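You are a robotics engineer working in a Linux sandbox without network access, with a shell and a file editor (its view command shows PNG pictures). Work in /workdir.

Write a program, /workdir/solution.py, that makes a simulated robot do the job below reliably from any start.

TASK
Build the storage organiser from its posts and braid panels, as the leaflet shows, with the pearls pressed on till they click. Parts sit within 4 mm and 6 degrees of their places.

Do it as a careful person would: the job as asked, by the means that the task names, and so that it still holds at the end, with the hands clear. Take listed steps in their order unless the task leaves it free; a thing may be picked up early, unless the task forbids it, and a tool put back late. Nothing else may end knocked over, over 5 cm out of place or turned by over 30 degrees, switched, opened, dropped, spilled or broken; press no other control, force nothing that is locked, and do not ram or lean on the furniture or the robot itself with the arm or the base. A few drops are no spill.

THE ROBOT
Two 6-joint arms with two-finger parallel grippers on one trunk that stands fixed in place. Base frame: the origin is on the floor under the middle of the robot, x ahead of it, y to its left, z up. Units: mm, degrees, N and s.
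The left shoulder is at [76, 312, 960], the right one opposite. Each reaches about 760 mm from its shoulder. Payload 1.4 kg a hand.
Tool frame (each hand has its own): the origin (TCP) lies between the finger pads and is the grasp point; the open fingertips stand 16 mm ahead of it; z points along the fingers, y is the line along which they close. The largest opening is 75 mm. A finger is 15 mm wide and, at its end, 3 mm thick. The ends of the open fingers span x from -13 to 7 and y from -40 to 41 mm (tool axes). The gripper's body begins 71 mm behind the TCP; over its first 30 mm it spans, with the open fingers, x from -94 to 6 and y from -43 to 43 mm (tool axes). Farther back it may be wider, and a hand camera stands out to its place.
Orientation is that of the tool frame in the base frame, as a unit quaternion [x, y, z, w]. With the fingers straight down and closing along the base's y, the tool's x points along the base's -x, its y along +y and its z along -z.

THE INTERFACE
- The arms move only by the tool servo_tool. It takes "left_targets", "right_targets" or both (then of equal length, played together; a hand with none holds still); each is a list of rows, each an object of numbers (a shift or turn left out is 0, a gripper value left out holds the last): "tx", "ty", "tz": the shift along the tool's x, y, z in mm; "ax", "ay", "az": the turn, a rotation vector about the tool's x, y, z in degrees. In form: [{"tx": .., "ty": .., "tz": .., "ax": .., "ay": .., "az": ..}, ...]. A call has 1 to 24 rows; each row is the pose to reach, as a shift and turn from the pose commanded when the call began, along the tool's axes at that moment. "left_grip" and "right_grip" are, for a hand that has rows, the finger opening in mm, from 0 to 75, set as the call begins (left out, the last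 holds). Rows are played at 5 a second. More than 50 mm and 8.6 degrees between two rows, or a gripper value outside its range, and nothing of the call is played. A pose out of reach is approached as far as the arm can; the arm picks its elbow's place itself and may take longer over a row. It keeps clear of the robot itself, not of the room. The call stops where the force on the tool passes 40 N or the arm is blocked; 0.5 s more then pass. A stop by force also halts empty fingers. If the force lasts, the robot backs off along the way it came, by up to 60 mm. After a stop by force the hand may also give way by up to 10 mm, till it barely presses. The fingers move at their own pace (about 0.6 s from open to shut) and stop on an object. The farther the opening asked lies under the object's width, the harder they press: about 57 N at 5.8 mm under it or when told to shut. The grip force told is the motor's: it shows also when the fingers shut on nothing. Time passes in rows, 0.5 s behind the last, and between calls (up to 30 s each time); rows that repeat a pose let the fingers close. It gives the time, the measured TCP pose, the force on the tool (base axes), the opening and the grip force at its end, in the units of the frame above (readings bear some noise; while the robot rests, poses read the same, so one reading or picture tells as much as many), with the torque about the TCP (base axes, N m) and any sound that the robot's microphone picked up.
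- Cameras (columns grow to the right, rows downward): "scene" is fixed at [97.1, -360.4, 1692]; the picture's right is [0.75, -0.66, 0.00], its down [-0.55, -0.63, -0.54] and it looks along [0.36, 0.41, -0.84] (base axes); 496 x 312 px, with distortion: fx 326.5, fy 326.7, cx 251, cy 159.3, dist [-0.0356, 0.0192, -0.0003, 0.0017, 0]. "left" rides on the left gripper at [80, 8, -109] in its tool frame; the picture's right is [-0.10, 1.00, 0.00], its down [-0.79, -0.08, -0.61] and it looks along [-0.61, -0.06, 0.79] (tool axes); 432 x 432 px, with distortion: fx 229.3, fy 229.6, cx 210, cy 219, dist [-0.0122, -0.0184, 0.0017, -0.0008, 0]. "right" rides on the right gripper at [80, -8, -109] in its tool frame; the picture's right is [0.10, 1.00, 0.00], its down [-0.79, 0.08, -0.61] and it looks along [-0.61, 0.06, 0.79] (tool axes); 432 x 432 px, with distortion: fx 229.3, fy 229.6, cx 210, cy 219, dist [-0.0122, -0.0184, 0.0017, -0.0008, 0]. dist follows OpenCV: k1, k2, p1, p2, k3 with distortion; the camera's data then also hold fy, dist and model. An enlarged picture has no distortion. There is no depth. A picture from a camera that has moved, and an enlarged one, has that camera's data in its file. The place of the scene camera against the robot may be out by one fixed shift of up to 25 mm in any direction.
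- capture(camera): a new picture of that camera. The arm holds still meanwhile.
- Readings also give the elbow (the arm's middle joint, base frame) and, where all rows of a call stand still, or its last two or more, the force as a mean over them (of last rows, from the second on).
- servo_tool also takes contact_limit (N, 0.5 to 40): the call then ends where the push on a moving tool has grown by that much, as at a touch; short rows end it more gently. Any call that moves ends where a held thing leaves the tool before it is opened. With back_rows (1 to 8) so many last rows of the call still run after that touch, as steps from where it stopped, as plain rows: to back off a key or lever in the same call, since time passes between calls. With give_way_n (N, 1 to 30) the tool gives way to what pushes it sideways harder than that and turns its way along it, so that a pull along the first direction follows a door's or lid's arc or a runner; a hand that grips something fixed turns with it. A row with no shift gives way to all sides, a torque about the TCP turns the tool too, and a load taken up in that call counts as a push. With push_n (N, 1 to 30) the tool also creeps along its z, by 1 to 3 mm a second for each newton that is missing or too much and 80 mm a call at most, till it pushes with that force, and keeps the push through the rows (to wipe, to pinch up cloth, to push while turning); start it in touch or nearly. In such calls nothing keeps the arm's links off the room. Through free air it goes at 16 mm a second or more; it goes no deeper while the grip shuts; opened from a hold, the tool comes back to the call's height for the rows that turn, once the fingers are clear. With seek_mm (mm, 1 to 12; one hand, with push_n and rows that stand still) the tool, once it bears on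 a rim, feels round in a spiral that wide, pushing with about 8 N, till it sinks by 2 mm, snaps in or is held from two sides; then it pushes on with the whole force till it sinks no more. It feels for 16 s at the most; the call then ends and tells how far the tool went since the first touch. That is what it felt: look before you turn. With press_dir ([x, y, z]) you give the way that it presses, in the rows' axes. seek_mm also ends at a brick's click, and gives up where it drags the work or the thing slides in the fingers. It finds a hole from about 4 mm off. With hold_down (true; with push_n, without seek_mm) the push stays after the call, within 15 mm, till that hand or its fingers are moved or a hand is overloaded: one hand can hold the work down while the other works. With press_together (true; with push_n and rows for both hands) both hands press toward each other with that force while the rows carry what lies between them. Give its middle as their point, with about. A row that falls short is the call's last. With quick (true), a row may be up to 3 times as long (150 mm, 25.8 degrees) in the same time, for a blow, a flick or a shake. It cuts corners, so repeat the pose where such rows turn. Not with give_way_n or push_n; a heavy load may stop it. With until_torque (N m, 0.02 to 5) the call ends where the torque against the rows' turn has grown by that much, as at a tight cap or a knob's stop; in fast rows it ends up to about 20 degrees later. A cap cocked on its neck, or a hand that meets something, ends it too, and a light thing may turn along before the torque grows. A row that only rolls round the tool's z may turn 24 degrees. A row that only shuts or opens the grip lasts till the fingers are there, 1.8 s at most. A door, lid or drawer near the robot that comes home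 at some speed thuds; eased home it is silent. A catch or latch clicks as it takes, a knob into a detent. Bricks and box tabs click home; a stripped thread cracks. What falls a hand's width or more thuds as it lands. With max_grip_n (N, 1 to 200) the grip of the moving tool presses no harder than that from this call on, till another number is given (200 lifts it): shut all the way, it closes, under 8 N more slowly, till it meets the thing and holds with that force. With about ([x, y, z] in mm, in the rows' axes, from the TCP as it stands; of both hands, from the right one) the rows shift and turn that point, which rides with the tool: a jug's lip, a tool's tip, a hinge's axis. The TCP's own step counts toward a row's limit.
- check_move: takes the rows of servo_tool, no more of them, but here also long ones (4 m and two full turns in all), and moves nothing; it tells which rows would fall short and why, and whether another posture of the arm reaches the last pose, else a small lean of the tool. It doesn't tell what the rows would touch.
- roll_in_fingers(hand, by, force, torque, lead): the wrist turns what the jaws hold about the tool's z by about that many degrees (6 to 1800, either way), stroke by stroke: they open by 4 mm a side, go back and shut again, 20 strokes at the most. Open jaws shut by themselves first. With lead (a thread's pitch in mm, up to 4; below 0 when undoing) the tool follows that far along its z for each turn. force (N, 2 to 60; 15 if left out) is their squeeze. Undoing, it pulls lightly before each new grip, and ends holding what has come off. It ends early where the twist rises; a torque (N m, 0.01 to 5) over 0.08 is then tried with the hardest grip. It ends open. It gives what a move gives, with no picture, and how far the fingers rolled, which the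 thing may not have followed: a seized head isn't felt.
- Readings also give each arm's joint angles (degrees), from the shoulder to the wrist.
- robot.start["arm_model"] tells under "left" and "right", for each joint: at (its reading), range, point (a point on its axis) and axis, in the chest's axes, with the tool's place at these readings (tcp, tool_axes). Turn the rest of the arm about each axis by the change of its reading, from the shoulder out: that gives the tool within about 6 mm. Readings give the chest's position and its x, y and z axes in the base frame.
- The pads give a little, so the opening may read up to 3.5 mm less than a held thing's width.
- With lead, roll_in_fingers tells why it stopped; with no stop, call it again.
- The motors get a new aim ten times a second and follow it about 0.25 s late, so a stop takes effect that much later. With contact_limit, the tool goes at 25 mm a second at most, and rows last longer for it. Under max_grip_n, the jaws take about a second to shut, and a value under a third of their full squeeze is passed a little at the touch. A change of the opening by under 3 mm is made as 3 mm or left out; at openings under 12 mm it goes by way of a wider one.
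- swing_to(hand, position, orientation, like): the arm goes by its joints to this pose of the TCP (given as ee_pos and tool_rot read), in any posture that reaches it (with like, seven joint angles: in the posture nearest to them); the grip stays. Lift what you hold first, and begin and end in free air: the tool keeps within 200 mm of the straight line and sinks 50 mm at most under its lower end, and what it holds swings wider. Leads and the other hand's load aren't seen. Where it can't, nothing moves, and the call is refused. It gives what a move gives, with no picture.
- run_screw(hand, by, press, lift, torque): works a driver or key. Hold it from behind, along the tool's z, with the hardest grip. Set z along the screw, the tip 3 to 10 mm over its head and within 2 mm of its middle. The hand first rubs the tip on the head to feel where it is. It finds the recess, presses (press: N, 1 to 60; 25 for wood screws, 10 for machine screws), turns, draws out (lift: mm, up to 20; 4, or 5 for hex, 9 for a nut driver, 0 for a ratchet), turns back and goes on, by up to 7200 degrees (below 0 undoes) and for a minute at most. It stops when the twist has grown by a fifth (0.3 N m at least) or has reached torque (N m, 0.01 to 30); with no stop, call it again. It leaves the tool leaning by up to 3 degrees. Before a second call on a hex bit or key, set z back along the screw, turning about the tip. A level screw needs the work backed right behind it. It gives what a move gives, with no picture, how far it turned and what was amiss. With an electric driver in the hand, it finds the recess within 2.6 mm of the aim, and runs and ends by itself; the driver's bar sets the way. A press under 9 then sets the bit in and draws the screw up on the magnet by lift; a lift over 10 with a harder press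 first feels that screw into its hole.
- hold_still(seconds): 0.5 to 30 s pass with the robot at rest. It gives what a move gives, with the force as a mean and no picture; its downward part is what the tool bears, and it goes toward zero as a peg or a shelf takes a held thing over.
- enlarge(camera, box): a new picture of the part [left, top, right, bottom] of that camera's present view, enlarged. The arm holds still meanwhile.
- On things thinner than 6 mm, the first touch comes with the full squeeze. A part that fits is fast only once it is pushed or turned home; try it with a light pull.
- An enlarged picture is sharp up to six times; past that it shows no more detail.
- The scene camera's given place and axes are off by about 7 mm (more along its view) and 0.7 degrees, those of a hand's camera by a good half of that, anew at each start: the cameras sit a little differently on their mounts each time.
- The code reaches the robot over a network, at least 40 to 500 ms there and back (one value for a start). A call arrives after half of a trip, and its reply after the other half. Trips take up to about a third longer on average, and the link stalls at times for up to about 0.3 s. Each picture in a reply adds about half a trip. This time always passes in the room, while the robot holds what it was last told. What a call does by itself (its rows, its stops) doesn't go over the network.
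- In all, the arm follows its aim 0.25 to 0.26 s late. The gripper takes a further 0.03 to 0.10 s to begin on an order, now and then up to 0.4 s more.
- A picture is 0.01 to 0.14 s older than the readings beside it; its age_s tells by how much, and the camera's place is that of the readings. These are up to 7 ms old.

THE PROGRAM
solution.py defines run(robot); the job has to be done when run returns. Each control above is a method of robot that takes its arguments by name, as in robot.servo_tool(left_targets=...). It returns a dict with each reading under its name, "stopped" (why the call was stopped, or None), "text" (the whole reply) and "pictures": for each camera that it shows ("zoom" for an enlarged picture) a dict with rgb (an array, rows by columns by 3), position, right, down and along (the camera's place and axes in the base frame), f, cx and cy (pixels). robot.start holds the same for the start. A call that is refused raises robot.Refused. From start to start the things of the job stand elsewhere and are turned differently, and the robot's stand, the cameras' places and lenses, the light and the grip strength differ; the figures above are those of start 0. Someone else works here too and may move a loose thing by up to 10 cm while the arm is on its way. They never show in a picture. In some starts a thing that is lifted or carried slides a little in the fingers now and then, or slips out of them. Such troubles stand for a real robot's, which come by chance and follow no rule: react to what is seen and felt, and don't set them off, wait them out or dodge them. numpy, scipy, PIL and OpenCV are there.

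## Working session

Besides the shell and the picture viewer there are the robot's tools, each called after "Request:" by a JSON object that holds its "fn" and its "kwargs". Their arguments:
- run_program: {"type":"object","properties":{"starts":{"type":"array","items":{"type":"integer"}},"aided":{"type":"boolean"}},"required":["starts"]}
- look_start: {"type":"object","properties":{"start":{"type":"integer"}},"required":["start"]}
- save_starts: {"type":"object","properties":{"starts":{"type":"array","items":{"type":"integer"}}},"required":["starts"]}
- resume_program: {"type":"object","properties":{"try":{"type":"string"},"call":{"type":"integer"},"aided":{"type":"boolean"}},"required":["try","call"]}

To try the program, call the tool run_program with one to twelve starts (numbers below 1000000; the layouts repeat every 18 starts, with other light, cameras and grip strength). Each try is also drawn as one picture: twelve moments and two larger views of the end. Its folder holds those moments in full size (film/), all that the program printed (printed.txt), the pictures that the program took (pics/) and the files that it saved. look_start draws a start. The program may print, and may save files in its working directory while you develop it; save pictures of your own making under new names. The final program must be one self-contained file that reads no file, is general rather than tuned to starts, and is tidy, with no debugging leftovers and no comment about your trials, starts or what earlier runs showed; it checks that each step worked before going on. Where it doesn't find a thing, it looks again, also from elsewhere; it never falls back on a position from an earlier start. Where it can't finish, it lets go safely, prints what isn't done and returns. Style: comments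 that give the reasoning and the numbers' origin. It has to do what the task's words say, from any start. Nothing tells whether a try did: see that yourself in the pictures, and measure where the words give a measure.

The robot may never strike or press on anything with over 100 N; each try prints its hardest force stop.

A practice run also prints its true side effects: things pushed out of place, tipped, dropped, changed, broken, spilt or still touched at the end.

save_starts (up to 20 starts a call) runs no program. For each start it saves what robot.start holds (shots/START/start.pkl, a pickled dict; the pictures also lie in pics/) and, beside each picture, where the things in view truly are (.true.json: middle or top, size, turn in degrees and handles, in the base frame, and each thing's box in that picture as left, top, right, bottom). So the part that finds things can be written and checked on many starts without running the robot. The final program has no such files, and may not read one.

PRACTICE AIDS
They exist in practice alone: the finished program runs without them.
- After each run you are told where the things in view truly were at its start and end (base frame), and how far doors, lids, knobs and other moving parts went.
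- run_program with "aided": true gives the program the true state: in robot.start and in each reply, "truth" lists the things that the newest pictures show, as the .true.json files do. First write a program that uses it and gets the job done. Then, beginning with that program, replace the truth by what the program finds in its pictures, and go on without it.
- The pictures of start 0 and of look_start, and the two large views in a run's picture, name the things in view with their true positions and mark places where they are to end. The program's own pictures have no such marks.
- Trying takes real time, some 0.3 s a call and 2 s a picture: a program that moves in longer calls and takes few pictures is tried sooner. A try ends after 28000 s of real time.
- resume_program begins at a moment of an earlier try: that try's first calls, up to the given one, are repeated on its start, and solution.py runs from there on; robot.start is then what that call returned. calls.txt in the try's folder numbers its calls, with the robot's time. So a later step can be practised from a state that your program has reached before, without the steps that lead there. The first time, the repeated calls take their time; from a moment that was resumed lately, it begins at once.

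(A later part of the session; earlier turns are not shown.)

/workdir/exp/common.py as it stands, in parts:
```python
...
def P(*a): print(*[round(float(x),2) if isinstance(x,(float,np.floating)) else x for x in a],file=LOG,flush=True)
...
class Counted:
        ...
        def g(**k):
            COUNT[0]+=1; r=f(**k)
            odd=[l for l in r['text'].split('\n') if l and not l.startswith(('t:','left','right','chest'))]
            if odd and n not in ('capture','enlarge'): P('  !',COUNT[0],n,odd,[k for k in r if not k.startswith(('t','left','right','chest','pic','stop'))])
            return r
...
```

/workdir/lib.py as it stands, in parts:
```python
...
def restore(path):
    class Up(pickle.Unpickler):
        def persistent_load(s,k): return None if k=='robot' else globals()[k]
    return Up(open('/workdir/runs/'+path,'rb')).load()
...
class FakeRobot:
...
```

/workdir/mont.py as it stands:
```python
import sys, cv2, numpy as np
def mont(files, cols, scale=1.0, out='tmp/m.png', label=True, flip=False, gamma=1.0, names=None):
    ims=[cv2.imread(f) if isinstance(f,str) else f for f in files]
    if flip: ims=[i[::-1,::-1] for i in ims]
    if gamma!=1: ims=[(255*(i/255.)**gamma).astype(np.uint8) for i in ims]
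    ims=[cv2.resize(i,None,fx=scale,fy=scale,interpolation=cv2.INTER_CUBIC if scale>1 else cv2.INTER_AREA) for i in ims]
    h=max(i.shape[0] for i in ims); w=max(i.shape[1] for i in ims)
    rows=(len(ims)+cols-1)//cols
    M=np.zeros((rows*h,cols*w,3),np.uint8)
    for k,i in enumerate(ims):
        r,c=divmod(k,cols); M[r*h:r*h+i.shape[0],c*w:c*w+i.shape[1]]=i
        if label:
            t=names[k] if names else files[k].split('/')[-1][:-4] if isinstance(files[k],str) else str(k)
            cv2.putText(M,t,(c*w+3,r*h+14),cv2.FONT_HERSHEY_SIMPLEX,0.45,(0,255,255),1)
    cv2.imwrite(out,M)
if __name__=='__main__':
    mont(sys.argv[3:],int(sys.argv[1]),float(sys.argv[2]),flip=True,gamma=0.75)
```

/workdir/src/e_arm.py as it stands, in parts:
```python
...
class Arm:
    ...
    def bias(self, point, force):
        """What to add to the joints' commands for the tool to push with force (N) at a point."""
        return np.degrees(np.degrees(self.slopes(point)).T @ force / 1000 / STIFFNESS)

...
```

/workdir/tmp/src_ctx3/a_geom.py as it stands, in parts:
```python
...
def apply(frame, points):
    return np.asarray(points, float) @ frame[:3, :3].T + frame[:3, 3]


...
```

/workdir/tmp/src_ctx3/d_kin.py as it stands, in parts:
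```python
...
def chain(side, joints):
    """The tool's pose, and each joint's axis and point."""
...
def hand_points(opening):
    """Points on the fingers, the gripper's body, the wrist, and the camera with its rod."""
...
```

Request:
{"fn": "resume_program", "kwargs": {"try": "022_start8", "call": 144}}

```text
start 8: the program ran to its end; ended at 188 s after 4 calls; force stops 0; side effects: none; picture: runs/023_start8/film.png
truly, at the start (base frame, mm): organiser base middle [500.0, 50.0, 757.0], turned -90.0 degrees; corner post middle [451.0, 444.0, 792.0], turned -8.0 degrees; corner post middle [400.0, 387.0, 792.0], turned 95.0 degrees; dark post middle [531.0, 416.0, 788.0], turned -155.0 degrees; dark post middle [409.0, 244.0, 788.0], turned 170.0 degrees; corner post middle [597.0, 453.0, 792.0], turned 90.0 degrees; corner post middle [326.0, 151.0, 792.0], turned -96.0 degrees; braid panel middle [580.0, -160.0, 780.0], turned -90.0 degrees; braid panel middle [515.0, -285.0, 780.0], turned -90.0 degrees; braid panel middle [450.0, -160.0, 780.0], turned -90.0 degrees; braid panel middle [385.0, -285.0, 780.0], turned -90.0 degrees; braid panel middle [450.0, -285.0, 780.0], turned -90.0 degrees; braid panel middle [515.0, -160.0, 780.0], turned -90.0 degrees; handle divider middle [580.0, -285.0, 803.0], turned -90.0 degrees; pearl finial middle [396.0, 105.0, 761.0], turned -52.0 degrees; pearl finial middle [342.0, 336.0, 761.0], turned 119.0 degrees
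truly, at the end (base frame, mm): organiser base middle [500.0, 50.0, 757.0], turned -90.0 degrees; corner post middle [451.0, 444.0, 792.0], turned -8.0 degrees; corner post middle [400.0, 387.0, 792.0], turned 95.0 degrees; dark post middle [450.0, 50.0, 792.0], turned 180.0 degrees; dark post middle [409.0, 244.0, 788.0], turned 170.0 degrees; corner post middle [597.0, 453.0, 792.0], turned 90.0 degrees; corner post middle [326.0, 151.0, 792.0], turned -96.0 degrees; braid panel middle [580.0, -160.0, 780.0], turned -90.0 degrees; braid panel middle [515.0, -285.0, 780.0], turned -90.0 degrees; braid panel middle [450.0, -160.0, 780.0], turned -90.0 degrees; braid panel middle [385.0, -285.0, 780.0], turned -90.0 degrees; braid panel middle [450.0, -285.0, 780.0], turned -90.0 degrees; braid panel middle [515.0, -160.0, 780.0], turned -90.0 degrees; handle divider middle [580.0, -285.0, 803.0], turned -90.0 degrees; pearl finial middle [396.0, 105.0, 761.0], turned -52.0 degrees; pearl finial middle [342.0, 336.0, 761.0], turned 119.0 degrees
{'stopped': None, 'text': 'left hand would fall short: row 2, 3 (row 2: the arm would meet the other arm; short by 114.0 mm and 0.0 degrees; another posture of the arm reaches the last pose)', 'left hand would fall short': 'row 2, 3 (row 2: the arm would meet the other arm; short by 114.0 mm and 0.0 degrees; another posture of the arm reaches the last pose)'}
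['t: 185.0', 'left_ee_pos: [439.5, 38.0, 883.3]', 'left_tool_rot: [0.008, 0.982, -0.026, 0.185]', 'left_ft_force: [1.1, -0.2, -1.4]', 'left_torque: [-0.06, -0.05, 0.0]', 'left_width: 37.1', 'left_gripper_force: 0.1', 'left_joint angles: [35.1, 34.4, 0.0, 81.7, 44.4, 99.4, 32.5]', 'left_elbow: [197.8, 203.1, 1178.2]', "left joints allow a turn about the tool's z of: [30.0, -80.0]"]
['t: 186.7', 'left_ee_pos: [413.9, 43.5, 871.9]', 'left_tool_rot: [-0.082, 0.975, 0.023, 0.206]', 'left_ft_force: [1.3, 0.2, -1.3]', 'left_torque: [0.01, 0.04, -0.01]', 'left_width: 44.9', 'left_gripper_force: 0.1', 'left_joint angles: [38.8, 31.5, 0.0, 88.8, 43.8, 108.1, 45.9]', 'left_elbow: [183.1, 201.0, 1185.1]', 'left hand out of reach, approached as far as the arm can: row 5 (row 5: the arm would meet the other arm; short by 10.0 mm and 5.0 degrees)', "left joints allow a turn about the tool's z of: [0.0, -70.0]"]
['t: 187.5', 'left_ee_pos: [414.6, 43.4, 872.3]', 'left_tool_rot: [-0.085, 0.974, 0.024, 0.208]', 'left_ft_force: [-2.3, 1.9, -1.1]', 'left_torque: [0.02, 0.0, -0.04]', 'left_width: 44.9', 'left_gripper_force: 0.0', 'left_joint angles: [38.8, 31.6, 0.0, 88.7, 43.8, 108.4, 46.2]', 'left_elbow: [183.1, 201.0, 1185.1]', 'left hand out of reach, approached as far as the arm can: row 1 (row 1: the arm would meet the other arm; short by 13.0 mm and 0.0 degrees)', "left joints allow a turn about the tool's z of: [0.0, -70.0]"]
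dict_keys(['left', 'right']) ['stopped', 'text', 't', 'left_ee_pos', 'left_tool_rot', 'left_ft_force', 'left_torque', 'left_width', 'left_gripper_force', 'left_joint angles', 'left_elbow', 'right_ee_pos', 'right_tool_rot', 'right_ft_force', 'right_torque', 'right_width', 'right_gripper_force', 'right_joint angles', 'right_elbow', "left joints allow a turn about the tool's z of", 'chest position', 'chest axes', 'pictures', 'arm_model']
```

```bash
cd /workdir; cat > tmp/q1.py <<'E'
from lib import *
job=restore('022_start8/state144.pkl')
print(job.right.reply['text']); print(job.left.reply['text'])
E
timeout 100 python3 tmp/q1.py; ls runs/023_start8/film
```

```text
t: 69.8
left_ee_pos: [302.3, 147.5, 1017.0]
left_tool_rot: [0.017, 0.999, -0.032, 0.029]
left_ft_force: [1.6, -0.6, 1.2]
left_torque: [-0.02, -0.02, -0.05]
left_width: 75.1
left_gripper_force: 0.1
left_joint angles: [27.4, 7.9, 0.0, 87.4, 80.1, 88.2, 25.5]
left_elbow: [110.1, 274.0, 1222.0]
right_ee_pos: [328.9, -82.3, 970.7]
right_tool_rot: [-0.026, 0.999, 0.029, 0.015]
right_ft_force: [2.3, 1.8, 1.3]
right_torque: [0.03, -0.02, 0.03]
right_width: 75.1
right_gripper_force: 0.0
right_joint angles: [34.3, 21.4, 0.0, 81.0, 74.3, 88.1, 31.5]
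right_elbow: [155.8, -234.0, 1206.1]
chest position: [0.1, -0.1, 960.1]
chest axes: [[1.0, 0.0, 0.0], [0.0, 1.0, 0.0], [0.0, 0.0, 1.0]]
t: 182.7
left_ee_pos: [437.0, 38.5, 853.2]
left_tool_rot: [0.009, 0.983, -0.024, 0.181]
left_ft_force: [0.5, -0.2, -0.9]
left_torque: [-0.03, -0.03, -0.01]
left_width: 37.1
left_gripper_force: 0.0
left_joint angles: [35.2, 36.1, 0.0, 85.9, 39.0, 99.4, 32.5]
left_elbow: [203.9, 198.9, 1173.0]
right_ee_pos: [327.3, -83.9, 971.7]
right_tool_rot: [0.001, 1.0, 0.017, 0.017]
right_ft_force: [0.1, -0.4, -0.2]
right_torque: [0.01, 0.01, 0.03]
right_width: 75.1
right_gripper_force: 0.0
right_joint angles: [34.5, 21.2, 0.0, 81.0, 75.1, 89.4, 34.6]
right_elbow: [155.1, -235.1, 1206.0]
left joints allow a turn about the tool's z of: [30.0, -80.0]
chest position: [0.1, -0.1, 960.1]
chest axes: [[1.0, 0.0, 0.0], [0.0, 1.0, 0.0], [0.0, 0.0, 1.0]]
00_0s.png
01_11s.png
02_28s.png
03_41s.png
04_53s.png
05_63s.png
06_101s.png
07_114s.png
08_128s.png
09_144s.png
10_169s.png
11_188s.png
```

View /workdir/runs/023_start8/film.png

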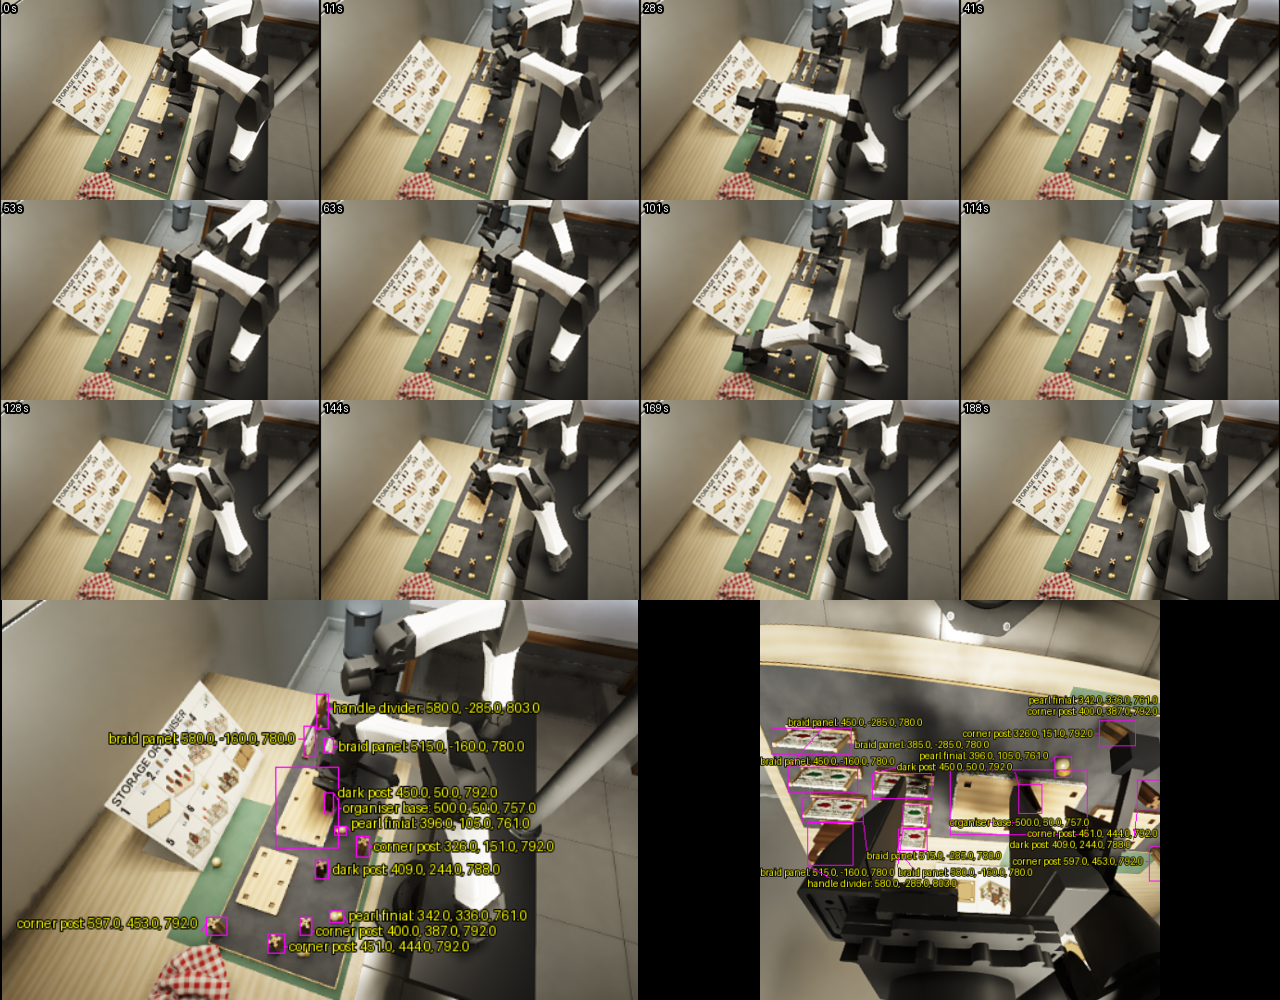

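```bash
cd /workdir; for s in 0 4 15; do echo S$s; grep -E 'TROUBLE|!|PLAN|took|STUCK' runs/022_start$s/log.txt | grep -v 'does not go into its hole' | tr -s ' ' | cut -c1-170; done
```

```text
S0
 88 PLAN dark post [506. 394. 788.] 0 left insert_post cost 7 tilt 25 skew 0 [-50. 0.]
 94 took dark post 21.2 [ 1.6 0.8 0.6 -0.3 0. 0.3]
 129 PLAN light post [653. 320. 782.] 0 left insert_post cost 8 tilt 29 skew 0 [ 50. -100.]
 136 took light post 21.2 [-0.3 -0.5 -1.1 0. -0. -0.1]
 276 PLAN light post [615. 389. 791.] 0 left insert_post cost 6 tilt 25 skew 0 [ 50. -100.]
 282 took light post 21.3 [-0.2 0.3 -1. 0.1 -0.1 0.1]
 315 PLAN light post [560. 429. 800.] 1 left insert_post cost 23 tilt 19 skew 12 [ 50. 100.]
 324 took light post 0.0 [-0.8 1.3 0.7 -0.1 0. -0.2]
 324 TROUBLE the fingers did not get the light post
 363 PLAN light post [553. 413. 792.] 0 left insert_post cost 0 tilt 19 skew 0 [ 50. 100.]
 369 took light post 21.3 [-0.7 0.7 -0.2 -0.2 0.1 -0.1]
 426 PLAN dark post [428. 287. 787.] 0 left insert_post cost 0 tilt 19 skew 0 [50. 0.]
 433 took dark post 21.3 [-0.3 1.6 1.1 -0.2 -0. 0.4]
 447 PLAN light post [568. 459. 758.] 89 left set_down cost 49 tilt 25 skew 0 [384. 186.]
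 451 TROUBLE the light post is not where it was
 500 PLAN light post [462. -83. 760.] 90 right set_down cost 43 tilt 0 skew 0 [ 365. -221.]
 507 took light post 21.2 [-0. -0.1 1.3 0. -0.1 0.1]
 515 PLAN light post [ 350. -194. 759.] 90 right insert_post cost 15 tilt 29 skew 0 [ -50. -100.]
 521 took light post 21.1 [ 0.5 -1.5 0.7 0.2 0.3 0.1]
 ! 549 servo_tool ['stops so far: 1, the hardest at 44 N', 'stopped in row 11 (right hand): the force on the tool passed its limit at 44 N (the readings are from after th
 549 TROUBLE the right arm was stopped: stopped in row 11 (right hand): the force on the tool passed its limit at 44 N (the readings are from after the stop); the command
 ! 550 servo_tool ['stops so far: 1, the hardest at 44 N'] []
 ! 551 servo_tool ['stops so far: 1, the hardest at 44 N'] []
 ! 552 swing_to ['stops so far: 1, the hardest at 44 N'] []
 ! 553 servo_tool ['stops so far: 1, the hardest at 44 N'] []
 ! 554 servo_tool ['stops so far: 1, the hardest at 44 N'] []
 ! 555 servo_tool ['stops so far: 1, the hardest at 44 N'] []
 ! 556 servo_tool ['stops so far: 1, the hardest at 44 N'] []
 ! 557 servo_tool ['stops so far: 1, the hardest at 44 N'] []
 ! 558 servo_tool ['stops so far: 1, the hardest at 44 N'] []
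 ! 559 servo_tool ['stops so far: 1, the hardest at 44 N'] []
 ! 560 servo_tool ['stops so far: 1, the hardest at 44 N'] []
 ! 561 servo_tool ['stops so far: 1, the hardest at 44 N'] []
 ! 562 servo_tool ['stops so far: 1, the hardest at 44 N'] []
 ! 564 servo_tool ['stops so far: 1, the hardest at 44 N'] []
 ! 565 servo_tool ['stops so far: 1, the hardest at 44 N'] []
 ! 566 servo_tool ['stops so far: 1, the hardest at 44 N'] []
 ! 567 servo_tool ['stops so far: 1, the hardest at 44 N'] []
 ! 568 servo_tool ['stops so far: 1, the hardest at 44 N'] []
 ! 569 servo_tool ['stops so far: 1, the hardest at 44 N'] []
 ! 570 servo_tool ['stops so far: 1, the hardest at 44 N'] []
 ! 572 servo_tool ['stops so far: 1, the hardest at 44 N'] []
 ! 573 servo_tool ['stops so far: 1, the hardest at 44 N'] []
 ! 574 servo_tool ['stops so far: 1, the hardest at 44 N'] []
 ! 575 servo_tool ['stops so far: 1, the hardest at 44 N'] []
 ! 576 servo_tool ['stops so far: 1, the hardest at 44 N'] []
 ! 577 servo_tool ['stops so far: 1, the hardest at 44 N'] []
 ! 578 servo_tool ['stops so far: 1, the hardest at 44 N'] []
 ! 579 servo_tool ['stops so far: 1, the hardest at 44 N'] []
 ! 580 servo_tool ['stops so far: 1, the hardest at 44 N'] []
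 ! 581 servo_tool ['stops so far: 1, the hardest at 44 N'] []
 ! 582 servo_tool ['stops so far: 1, the hardest at 44 N'] []
 ! 583 servo_tool ['stops so far: 1, the hardest at 44 N'] []
 ! 584 servo_tool ['stops so far: 1, the hardest at 44 N'] []
 ! 585 servo_tool ['stops so far: 1, the hardest at 44 N'] []
 ! 586 servo_tool ['stops so far: 1, the hardest at 44 N'] []
 ! 587 servo_tool ['stops so far: 1, the hardest at 44 N'] []
 ! 588 servo_tool ['stops so far: 1, the hardest at 44 N'] []
 ! 589 servo_tool ['stops so far: 1, the hardest at 44 N'] []
 ! 591 servo_tool ['stops so far: 1, the hardest at 44 N'] []
 ! 592 servo_tool ['stops so far: 1, the hardest at 44 N'] []
 ! 593 servo_tool ['stops so far: 1, the hardest at 44 N'] []
 ! 594 servo_tool ['stops so far: 1, the hardest at 44 N'] []
 ! 595 servo_tool ['stops so far: 1, the hardest at 44 N'] []
 ! 596 servo_tool ['stops so far: 1, the hardest at 44 N'] []
 ! 597 servo_tool ['stops so far: 1, the hardest at 44 N'] []
 ! 598 servo_tool ['stops so far: 1, the hardest at 44 N'] []
 ! 599 servo_tool ['stops so far: 1, the hardest at 44 N'] []
 ! 600 servo_tool ['stops so far: 1, the hardest at 44 N'] []
 ! 601 servo_tool ['stops so far: 1, the hardest at 44 N'] []
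 ! 602 servo_tool ['stops so far: 1, the hardest at 44 N'] []
 ! 603 servo_tool ['stops so far: 1, the hardest at 44 N'] []
 ! 604 servo_tool ['stops so far: 1, the hardest at 44 N'] []
 ! 605 servo_tool ['stops so far: 1, the hardest at 44 N'] []
 ! 606 servo_tool ['stops so far: 1, the hardest at 44 N'] []
 ! 607 servo_tool ['stops so far: 1, the hardest at 44 N'] []
 ! 608 servo_tool ['stops so far: 1, the hardest at 44 N'] []
 ! 609 servo_tool ['stops so far: 1, the hardest at 44 N'] []
 ! 611 servo_tool ['stops so far: 1, the hardest at 44 N'] []
 ! 612 servo_tool ['stops so far: 1, the hardest at 44 N'] []
 ! 613 servo_tool ['stops so far: 1, the hardest at 44 N'] []
 ! 614 servo_tool ['stops so far: 1, the hardest at 44 N'] []
 ! 615 servo_tool ['stops so far: 1, the hardest at 44 N'] []
 ! 616 servo_tool ['stops so far: 1, the hardest at 44 N'] []
 ! 617 servo_tool ['stops so far: 1, the hardest at 44 N'] []
 ! 618 servo_tool ['stops so far: 1, the hardest at 44 N'] []
 ! 619 servo_tool ['stops so far: 1, the hardest at 44 N'] []
 ! 620 servo_tool ['stops so far: 1, the hardest at 44 N'] []
 ! 621 servo_tool ['stops so far: 1, the hardest at 44 N'] []
 ! 622 servo_tool ['stops so far: 1, the hardest at 44 N'] []
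 ! 623 servo_tool ['stops so far: 1, the hardest at 44 N'] []
 ! 624 servo_tool ['stops so far: 1, the hardest at 44 N'] []
 ! 625 servo_tool ['stops so far: 1, the hardest at 44 N'] []
 ! 626 servo_tool ['stops so far: 1, the hardest at 44 N'] []
 ! 627 servo_tool ['stops so far: 1, the hardest at 44 N'] []
 ! 628 servo_tool ['stops so far: 1, the hardest at 44 N'] []
 ! 629 servo_tool ['stops so far: 1, the hardest at 44 N'] []
 ! 630 servo_tool ['stops so far: 1, the hardest at 44 N'] []
 ! 632 servo_tool ['stops so far: 1, the hardest at 44 N'] []
 ! 633 servo_tool ['stops so far: 1, the hardest at 44 N'] []
 ! 634 servo_tool ['stops so far: 1, the hardest at 44 N'] []
 ! 635 servo_tool ['stops so far: 1, the hardest at 44 N'] []
 ! 636 servo_tool ['stops so far: 1, the hardest at 44 N'] []
 ! 637 servo_tool ['stops so far: 1, the hardest at 44 N'] []
 ! 638 servo_tool ['stops so far: 1, the hardest at 44 N'] []
 ! 639 servo_tool ['stops so far: 1, the hardest at 44 N'] []
 ! 640 servo_tool ['stops so far: 1, the hardest at 44 N'] []
 ! 641 servo_tool ['stops so far: 1, the hardest at 44 N'] []
 ! 642 servo_tool ['stops so far: 1, the hardest at 44 N'] []
 ! 643 servo_tool ['stops so far: 1, the hardest at 44 N'] []
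 ! 644 servo_tool ['stops so far: 1, the hardest at 44 N'] []
 ! 645 servo_tool ['stops so far: 1, the hardest at 44 N'] []
 ! 646 servo_tool ['stops so far: 1, the hardest at 44 N'] []
 ! 647 servo_tool ['stops so far: 1, the hardest at 44 N'] []
 ! 648 servo_tool ['stops so far: 1, the hardest at 44 N'] []
 ! 649 servo_tool ['stops so far: 1, the hardest at 44 N'] []
 ! 650 servo_tool ['stops so far: 1, the hardest at 44 N'] []
 ! 652 servo_tool ['stops so far: 1, the hardest at 44 N'] []
 ! 653 servo_tool ['stops so far: 1, the hardest at 44 N'] []
 ! 654 servo_tool ['stops so far: 1, the hardest at 44 N'] []
 ! 655 servo_tool ['stops so far: 1, the hardest at 44 N'] []
 ! 656 servo_tool ['stops so far: 1, the hardest at 44 N'] []
 ! 657 servo_tool ['stops so far: 1, the hardest at 44 N'] []
 ! 658 servo_tool ['stops so far: 1, the hardest at 44 N'] []
 ! 659 servo_tool ['stops so far: 1, the hardest at 44 N'] []
 ! 660 servo_tool ['stops so far: 1, the hardest at 44 N'] []
 ! 661 servo_tool ['stops so far: 1, the hardest at 44 N'] []
 ! 662 servo_tool ['stops so far: 1, the hardest at 44 N'] []
 ! 663 servo_tool ['stops so far: 1, the hardest at 44 N'] []
 ! 664 servo_tool ['stops so far: 1, the hardest at 44 N'] []
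S4
 88 PLAN dark post [369. 503. 788.] 0 left insert_post cost 3 tilt 14 skew 0 [-50. 0.]
 95 took dark post 21.1 [ 1.3 0.7 2.1 0.1 0.2 -0.1]
 111 PLAN light post [389. 198. 791.] 0 left insert_post cost 2 tilt 19 skew 0 [ 50. 100.]
 119 took light post 21.4 [ 1.1 2.7 1.9 -0.4 0. 0.2]
 155 PLAN light post [485. 487. 792.] 0 left insert_post cost 0 tilt 19 skew 0 [ 50. -100.]
 163 took light post 21.4 [-0.8 -0.3 -0.8 0.2 -0.1 0. ]
 177 PLAN light post [374. 459. 791.] 0 left insert_post cost 0 tilt 19 skew 0 [ -50. -100.]
 184 took light post 21.4 [ 3. 1.2 2. -0.1 0.1 0.3]
 340 PLAN light post [322. -32. 807.] 0 right insert_post cost 0 tilt 19 skew 0 [ -50. -100.]
 347 took light post 21.4 [ 1.9 1.7 2.1 -0.3 0.2 0.2]
 471 PLAN light post [494. 108. 790.] 1 left insert_post cost 0 tilt 19 skew 0 [ -50. -100.]
 479 took light post 20.6 [-0.4 0.4 -0.9 0.2 -0.3 0. ]
 495 PLAN dark post [703. 459. 749.] 90 left set_down cost 67 tilt 45 skew 0 [339. 483.]
 503 took dark post 21.1 [-1.6 0.9 -0.9 -0.1 -0.3 -0.1]
 511 PLAN dark post [322. 505. 758.] 90 left insert_post cost 27 tilt 25 skew 0 [50. 0.]
 518 took dark post 21.1 [ 3. 1.9 -1.6 -0.1 0.9 -0.1]
 639 PLAN dark post [399. -92. 791.] 0 right insert_post cost 3 tilt 25 skew 0 [50. 0.]
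 647 took dark post 21.1 [-0.1 -0.9 1. -0. 0.1 0. ]
 754 PLAN light post [674. 388. 751.] 90 left set_down cost 71 tilt 45 skew 12 [335. 462.]
 764 took light post 21.1 [-2.5 -0.7 -1.4 -0.1 -0.1 0. ]
 772 PLAN light post [322. 490. 758.] 90 left insert_post cost 30 tilt 35 skew 0 [-50. 100.]
 779 took light post 21.1 [ 1.1 1.3 -0.1 -0.1 0.2 0.1]
 794 PLAN red panel [ 584. -110. 778.] 2 right insert_panel cost 30 tilt 19 skew 14 [-50. -50.]
 803 took red panel 5.5 [ 0.2 0.2 -0.5 -0.1 -0.1 -0.2]
 822 PLAN red panel [ 518. -235. 778.] 0 right insert_panel cost 4 tilt 32 skew 0 [-50. 50.]
 831 took red panel 5.5 [ 2.5 -0.5 1.1 0.1 0.1 -0.1]
 850 PLAN red panel [ 454. -110. 778.] 1 right insert_panel cost 4 tilt 32 skew 0 [ 50. -50.]
 860 took red panel 5.5 [ 0.1 0. 0.7 0. -0.2 0.2]
 881 PLAN red panel [ 389. -237. 778.] 0 left insert_panel cost 14 tilt 46 skew 0 [50. 50.]
 ! 887 servo_tool ['the left forearm leant on something, up to 4 N', 'stops so far: 1', 'stopped in row 9 (left hand): the arm was blocked (arm near the other arm); the c
 887 TROUBLE the right arm was stopped: stopped in row 9 (left hand): the arm was blocked (arm near the other arm); the commanded pose is now the measured one
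 ! 888 servo_tool ['stops so far: 1'] []
 ! 889 servo_tool ['stops so far: 1'] []
 ! 890 servo_tool ['stops so far: 1'] []
 ! 891 swing_to ['stops so far: 1'] []
 ! 892 servo_tool ['stops so far: 1'] []
 ! 893 servo_tool ['stops so far: 1'] []
 ! 896 servo_tool ['stops so far: 1'] []
 ! 899 servo_tool ['stops so far: 1'] []
 ! 902 servo_tool ['stops so far: 1'] []
 904 PLAN red panel [ 389. -237. 778.] 0 left insert_panel cost 14 tilt 46 skew 0 [50. 50.]
S15
 88 PLAN dark post [497. 260. 786.] 0 left insert_post cost 0 tilt 19 skew 0 [-50. 0.]
 93 took dark post 21.0 [-0.5 0.2 -0.6 -0.1 0. 0.1]
 108 PLAN pearl [419. 50. 761.] 87 left set_down cost 53 tilt 19 skew 15 [451. 238.]
 116 took pearl 22.0 [ 3. 1.4 -0.9 -0.1 0.7 -0.5]
 141 PLAN light post [696. 247. 781.] 0 left insert_post cost 19 tilt 40 skew 0 [ 50. -100.]
 148 took light post 21.0 [ 0.3 0.2 -0.5 0. 0.2 -0.3]
 234 PLAN light post [695. 308. 780.] 0 left insert_post cost 7 tilt 40 skew 0 [ 50. 100.]
 241 took light post 21.3 [ 0.7 0.3 -0.6 -0.2 -0.1 -0. ]
 301 PLAN light post [500. 372. 792.] 0 left insert_post cost 0 tilt 19 skew 0 [ 50. 100.]
 306 took light post 21.3 [ 0.3 1.3 0.1 -0.1 0.2 0. ]
 423 PLAN light post [549. 356. 757.] 89 left insert_post cost 15 tilt 29 skew 0 [ 50. 100.]
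 426 TROUBLE the light post is not where it was
 475 PLAN dark post [398. 148. 786.] 0 left insert_post cost 5 tilt 14 skew 0 [50. 0.]
 481 took dark post 21.3 [ 0. -1.8 0.6 -0. -0. -0.1]
 505 PLAN light post [440. 129. 760.] 90 left insert_post cost 36 tilt 29 skew 0 [ 50. 100.]
 512 took light post 21.3 [ 1.4 0.4 -0.3 0. 0.5 0.5]
STUCK not to be found: light post, light post
```

```bash
cd /workdir
cat > tmp/q1.py <<'E'
from lib import *
def skel(side,j):
    tool,ax,pts=chain(side,np.array(j)); P=[pts[1],pts[2],pts[3],pts[4],apply(tool,(-44,0,-71)),tool[:3,3]]
    S=np.vstack([np.linspace(a,b,12) for a,b in zip(P,P[1:])]); return S,apply(tool,hand_points(60))
a,ah=skel(1,[38.8,31.5,88.8,43.8,108.1,45.9]); b,bh=skel(-1,[34.5,21.2,81,75.1,89.4,34.6])
from scipy.spatial.distance import cdist
for x,y in ((a,b),(ah,b),(a,bh),(ah,bh)):
    d=cdist(x,y); i,j=np.unravel_index(d.argmin(),d.shape); print(d.min(),i,j,x[i],y[j])
for s in range(18):
    r=FakeRobot(s).start; print(s,r['left_ee_pos'],r['right_ee_pos'],np.round(r['left_tool_rot'],1),np.round(r['right_tool_rot'],1))
E
timeout 100 python3 tmp/q1.py
```

```text
124.63067643628246 35 47 [ 387.33   36.82 1042.12] [ 368.97  -86.44 1043.9 ]
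87.46362075160229 245 45 [ 382.04   -0.92 1067.96] [ 368.4   -87.05 1061.2 ]
70.31651146471307 35 71 [ 387.33   36.82 1042.12] [ 382.46  -33.33 1041.21]
34.81677529276902 235 69 [ 393.97    1.44 1040.53] [ 393.17  -33.35 1041.56]
0 [254.2, 467.9, 970.5] [265.2, -452.1, 970.9] [-0.  1.  0. -0.] [ 0.  1.  0. -0.]
1 [230.1, 492.5, 1000.4] [282.4, -423.6, 968.9] [-0.  1.  0. -0.] [ 0.  1. -0. -0.]
2 [262.0, 457.1, 970.4] [256.1, -464.5, 971.1] [-0.  1.  0. -0.] [ 0.  1. -0. -0.]
3 [237.6, 485.3, 969.2] [278.7, -432.9, 970.1] [-0.  1.  0. -0.] [ 0.  1. -0. -0.]
4 [212.6, 508.2, 971.0] [292.3, -405.4, 969.1] [-0.  1.  0. -0.] [ 0.  1. -0. -0.]
5 [330.1, 220.9, 970.8] [284.5, -426.1, 992.6] [0. 1. 0. 0.] [ 0.  1. -0. -0.]
6 [242.0, 482.4, 1013.0] [274.0, -435.8, 968.9] [-0.  1.  0. -0.] [ 0.  1.  0. -0.]
7 [320.9, 100.3, 971.1] [326.7, -222.6, 971.1] [0. 1. 0. 0.] [-0.  1.  0.  0.]
8 [299.3, 148.3, 1016.9] [322.7, -92.3, 971.7] [ 0.  1. -0.  0.] [-0.  1.  0.  0.]
9 [323.6, 90.6, 971.1] [338.2, -204.7, 971.1] [0. 1. 0. 0.] [-0.  1.  0.  0.]
10 [256.8, 95.1, 1012.8] [348.0, -186.2, 971.4] [ 0.  1. -0.  0.] [-0.  1.  0.  0.]
11 [344.4, 193.6, 971.4] [287.5, -413.9, 970.8] [ 0.  1. -0.  0.] [ 0.  1. -0. -0.]
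12 [346.5, 192.6, 971.0] [279.9, -429.4, 999.9] [0. 1. 0. 0.] [ 0.  1. -0. -0.]
13 [248.7, 472.8, 995.9] [312.9, -121.0, 971.3] [-0.  1.  0. -0.] [-0.  1.  0.  0.]
14 [288.3, 417.7, 970.3] [287.8, -169.9, 1014.9] [-0.  1.  0. -0.] [-0.  1.  0.  0.]
15 [299.6, 152.3, 1028.2] [263.4, -461.3, 1005.6] [0. 1. 0. 0.] [ 0.  1. -0. -0.]
16 [346.6, 193.3, 971.2] [315.5, -115.4, 971.1] [0. 1. 0. 0.] [-0.  1.  0.  0.]
17 [244.5, 476.8, 969.7] [271.5, -441.7, 1000.4] [-0.  1.  0. -0.] [ 0.  1. -0. -0.]
```

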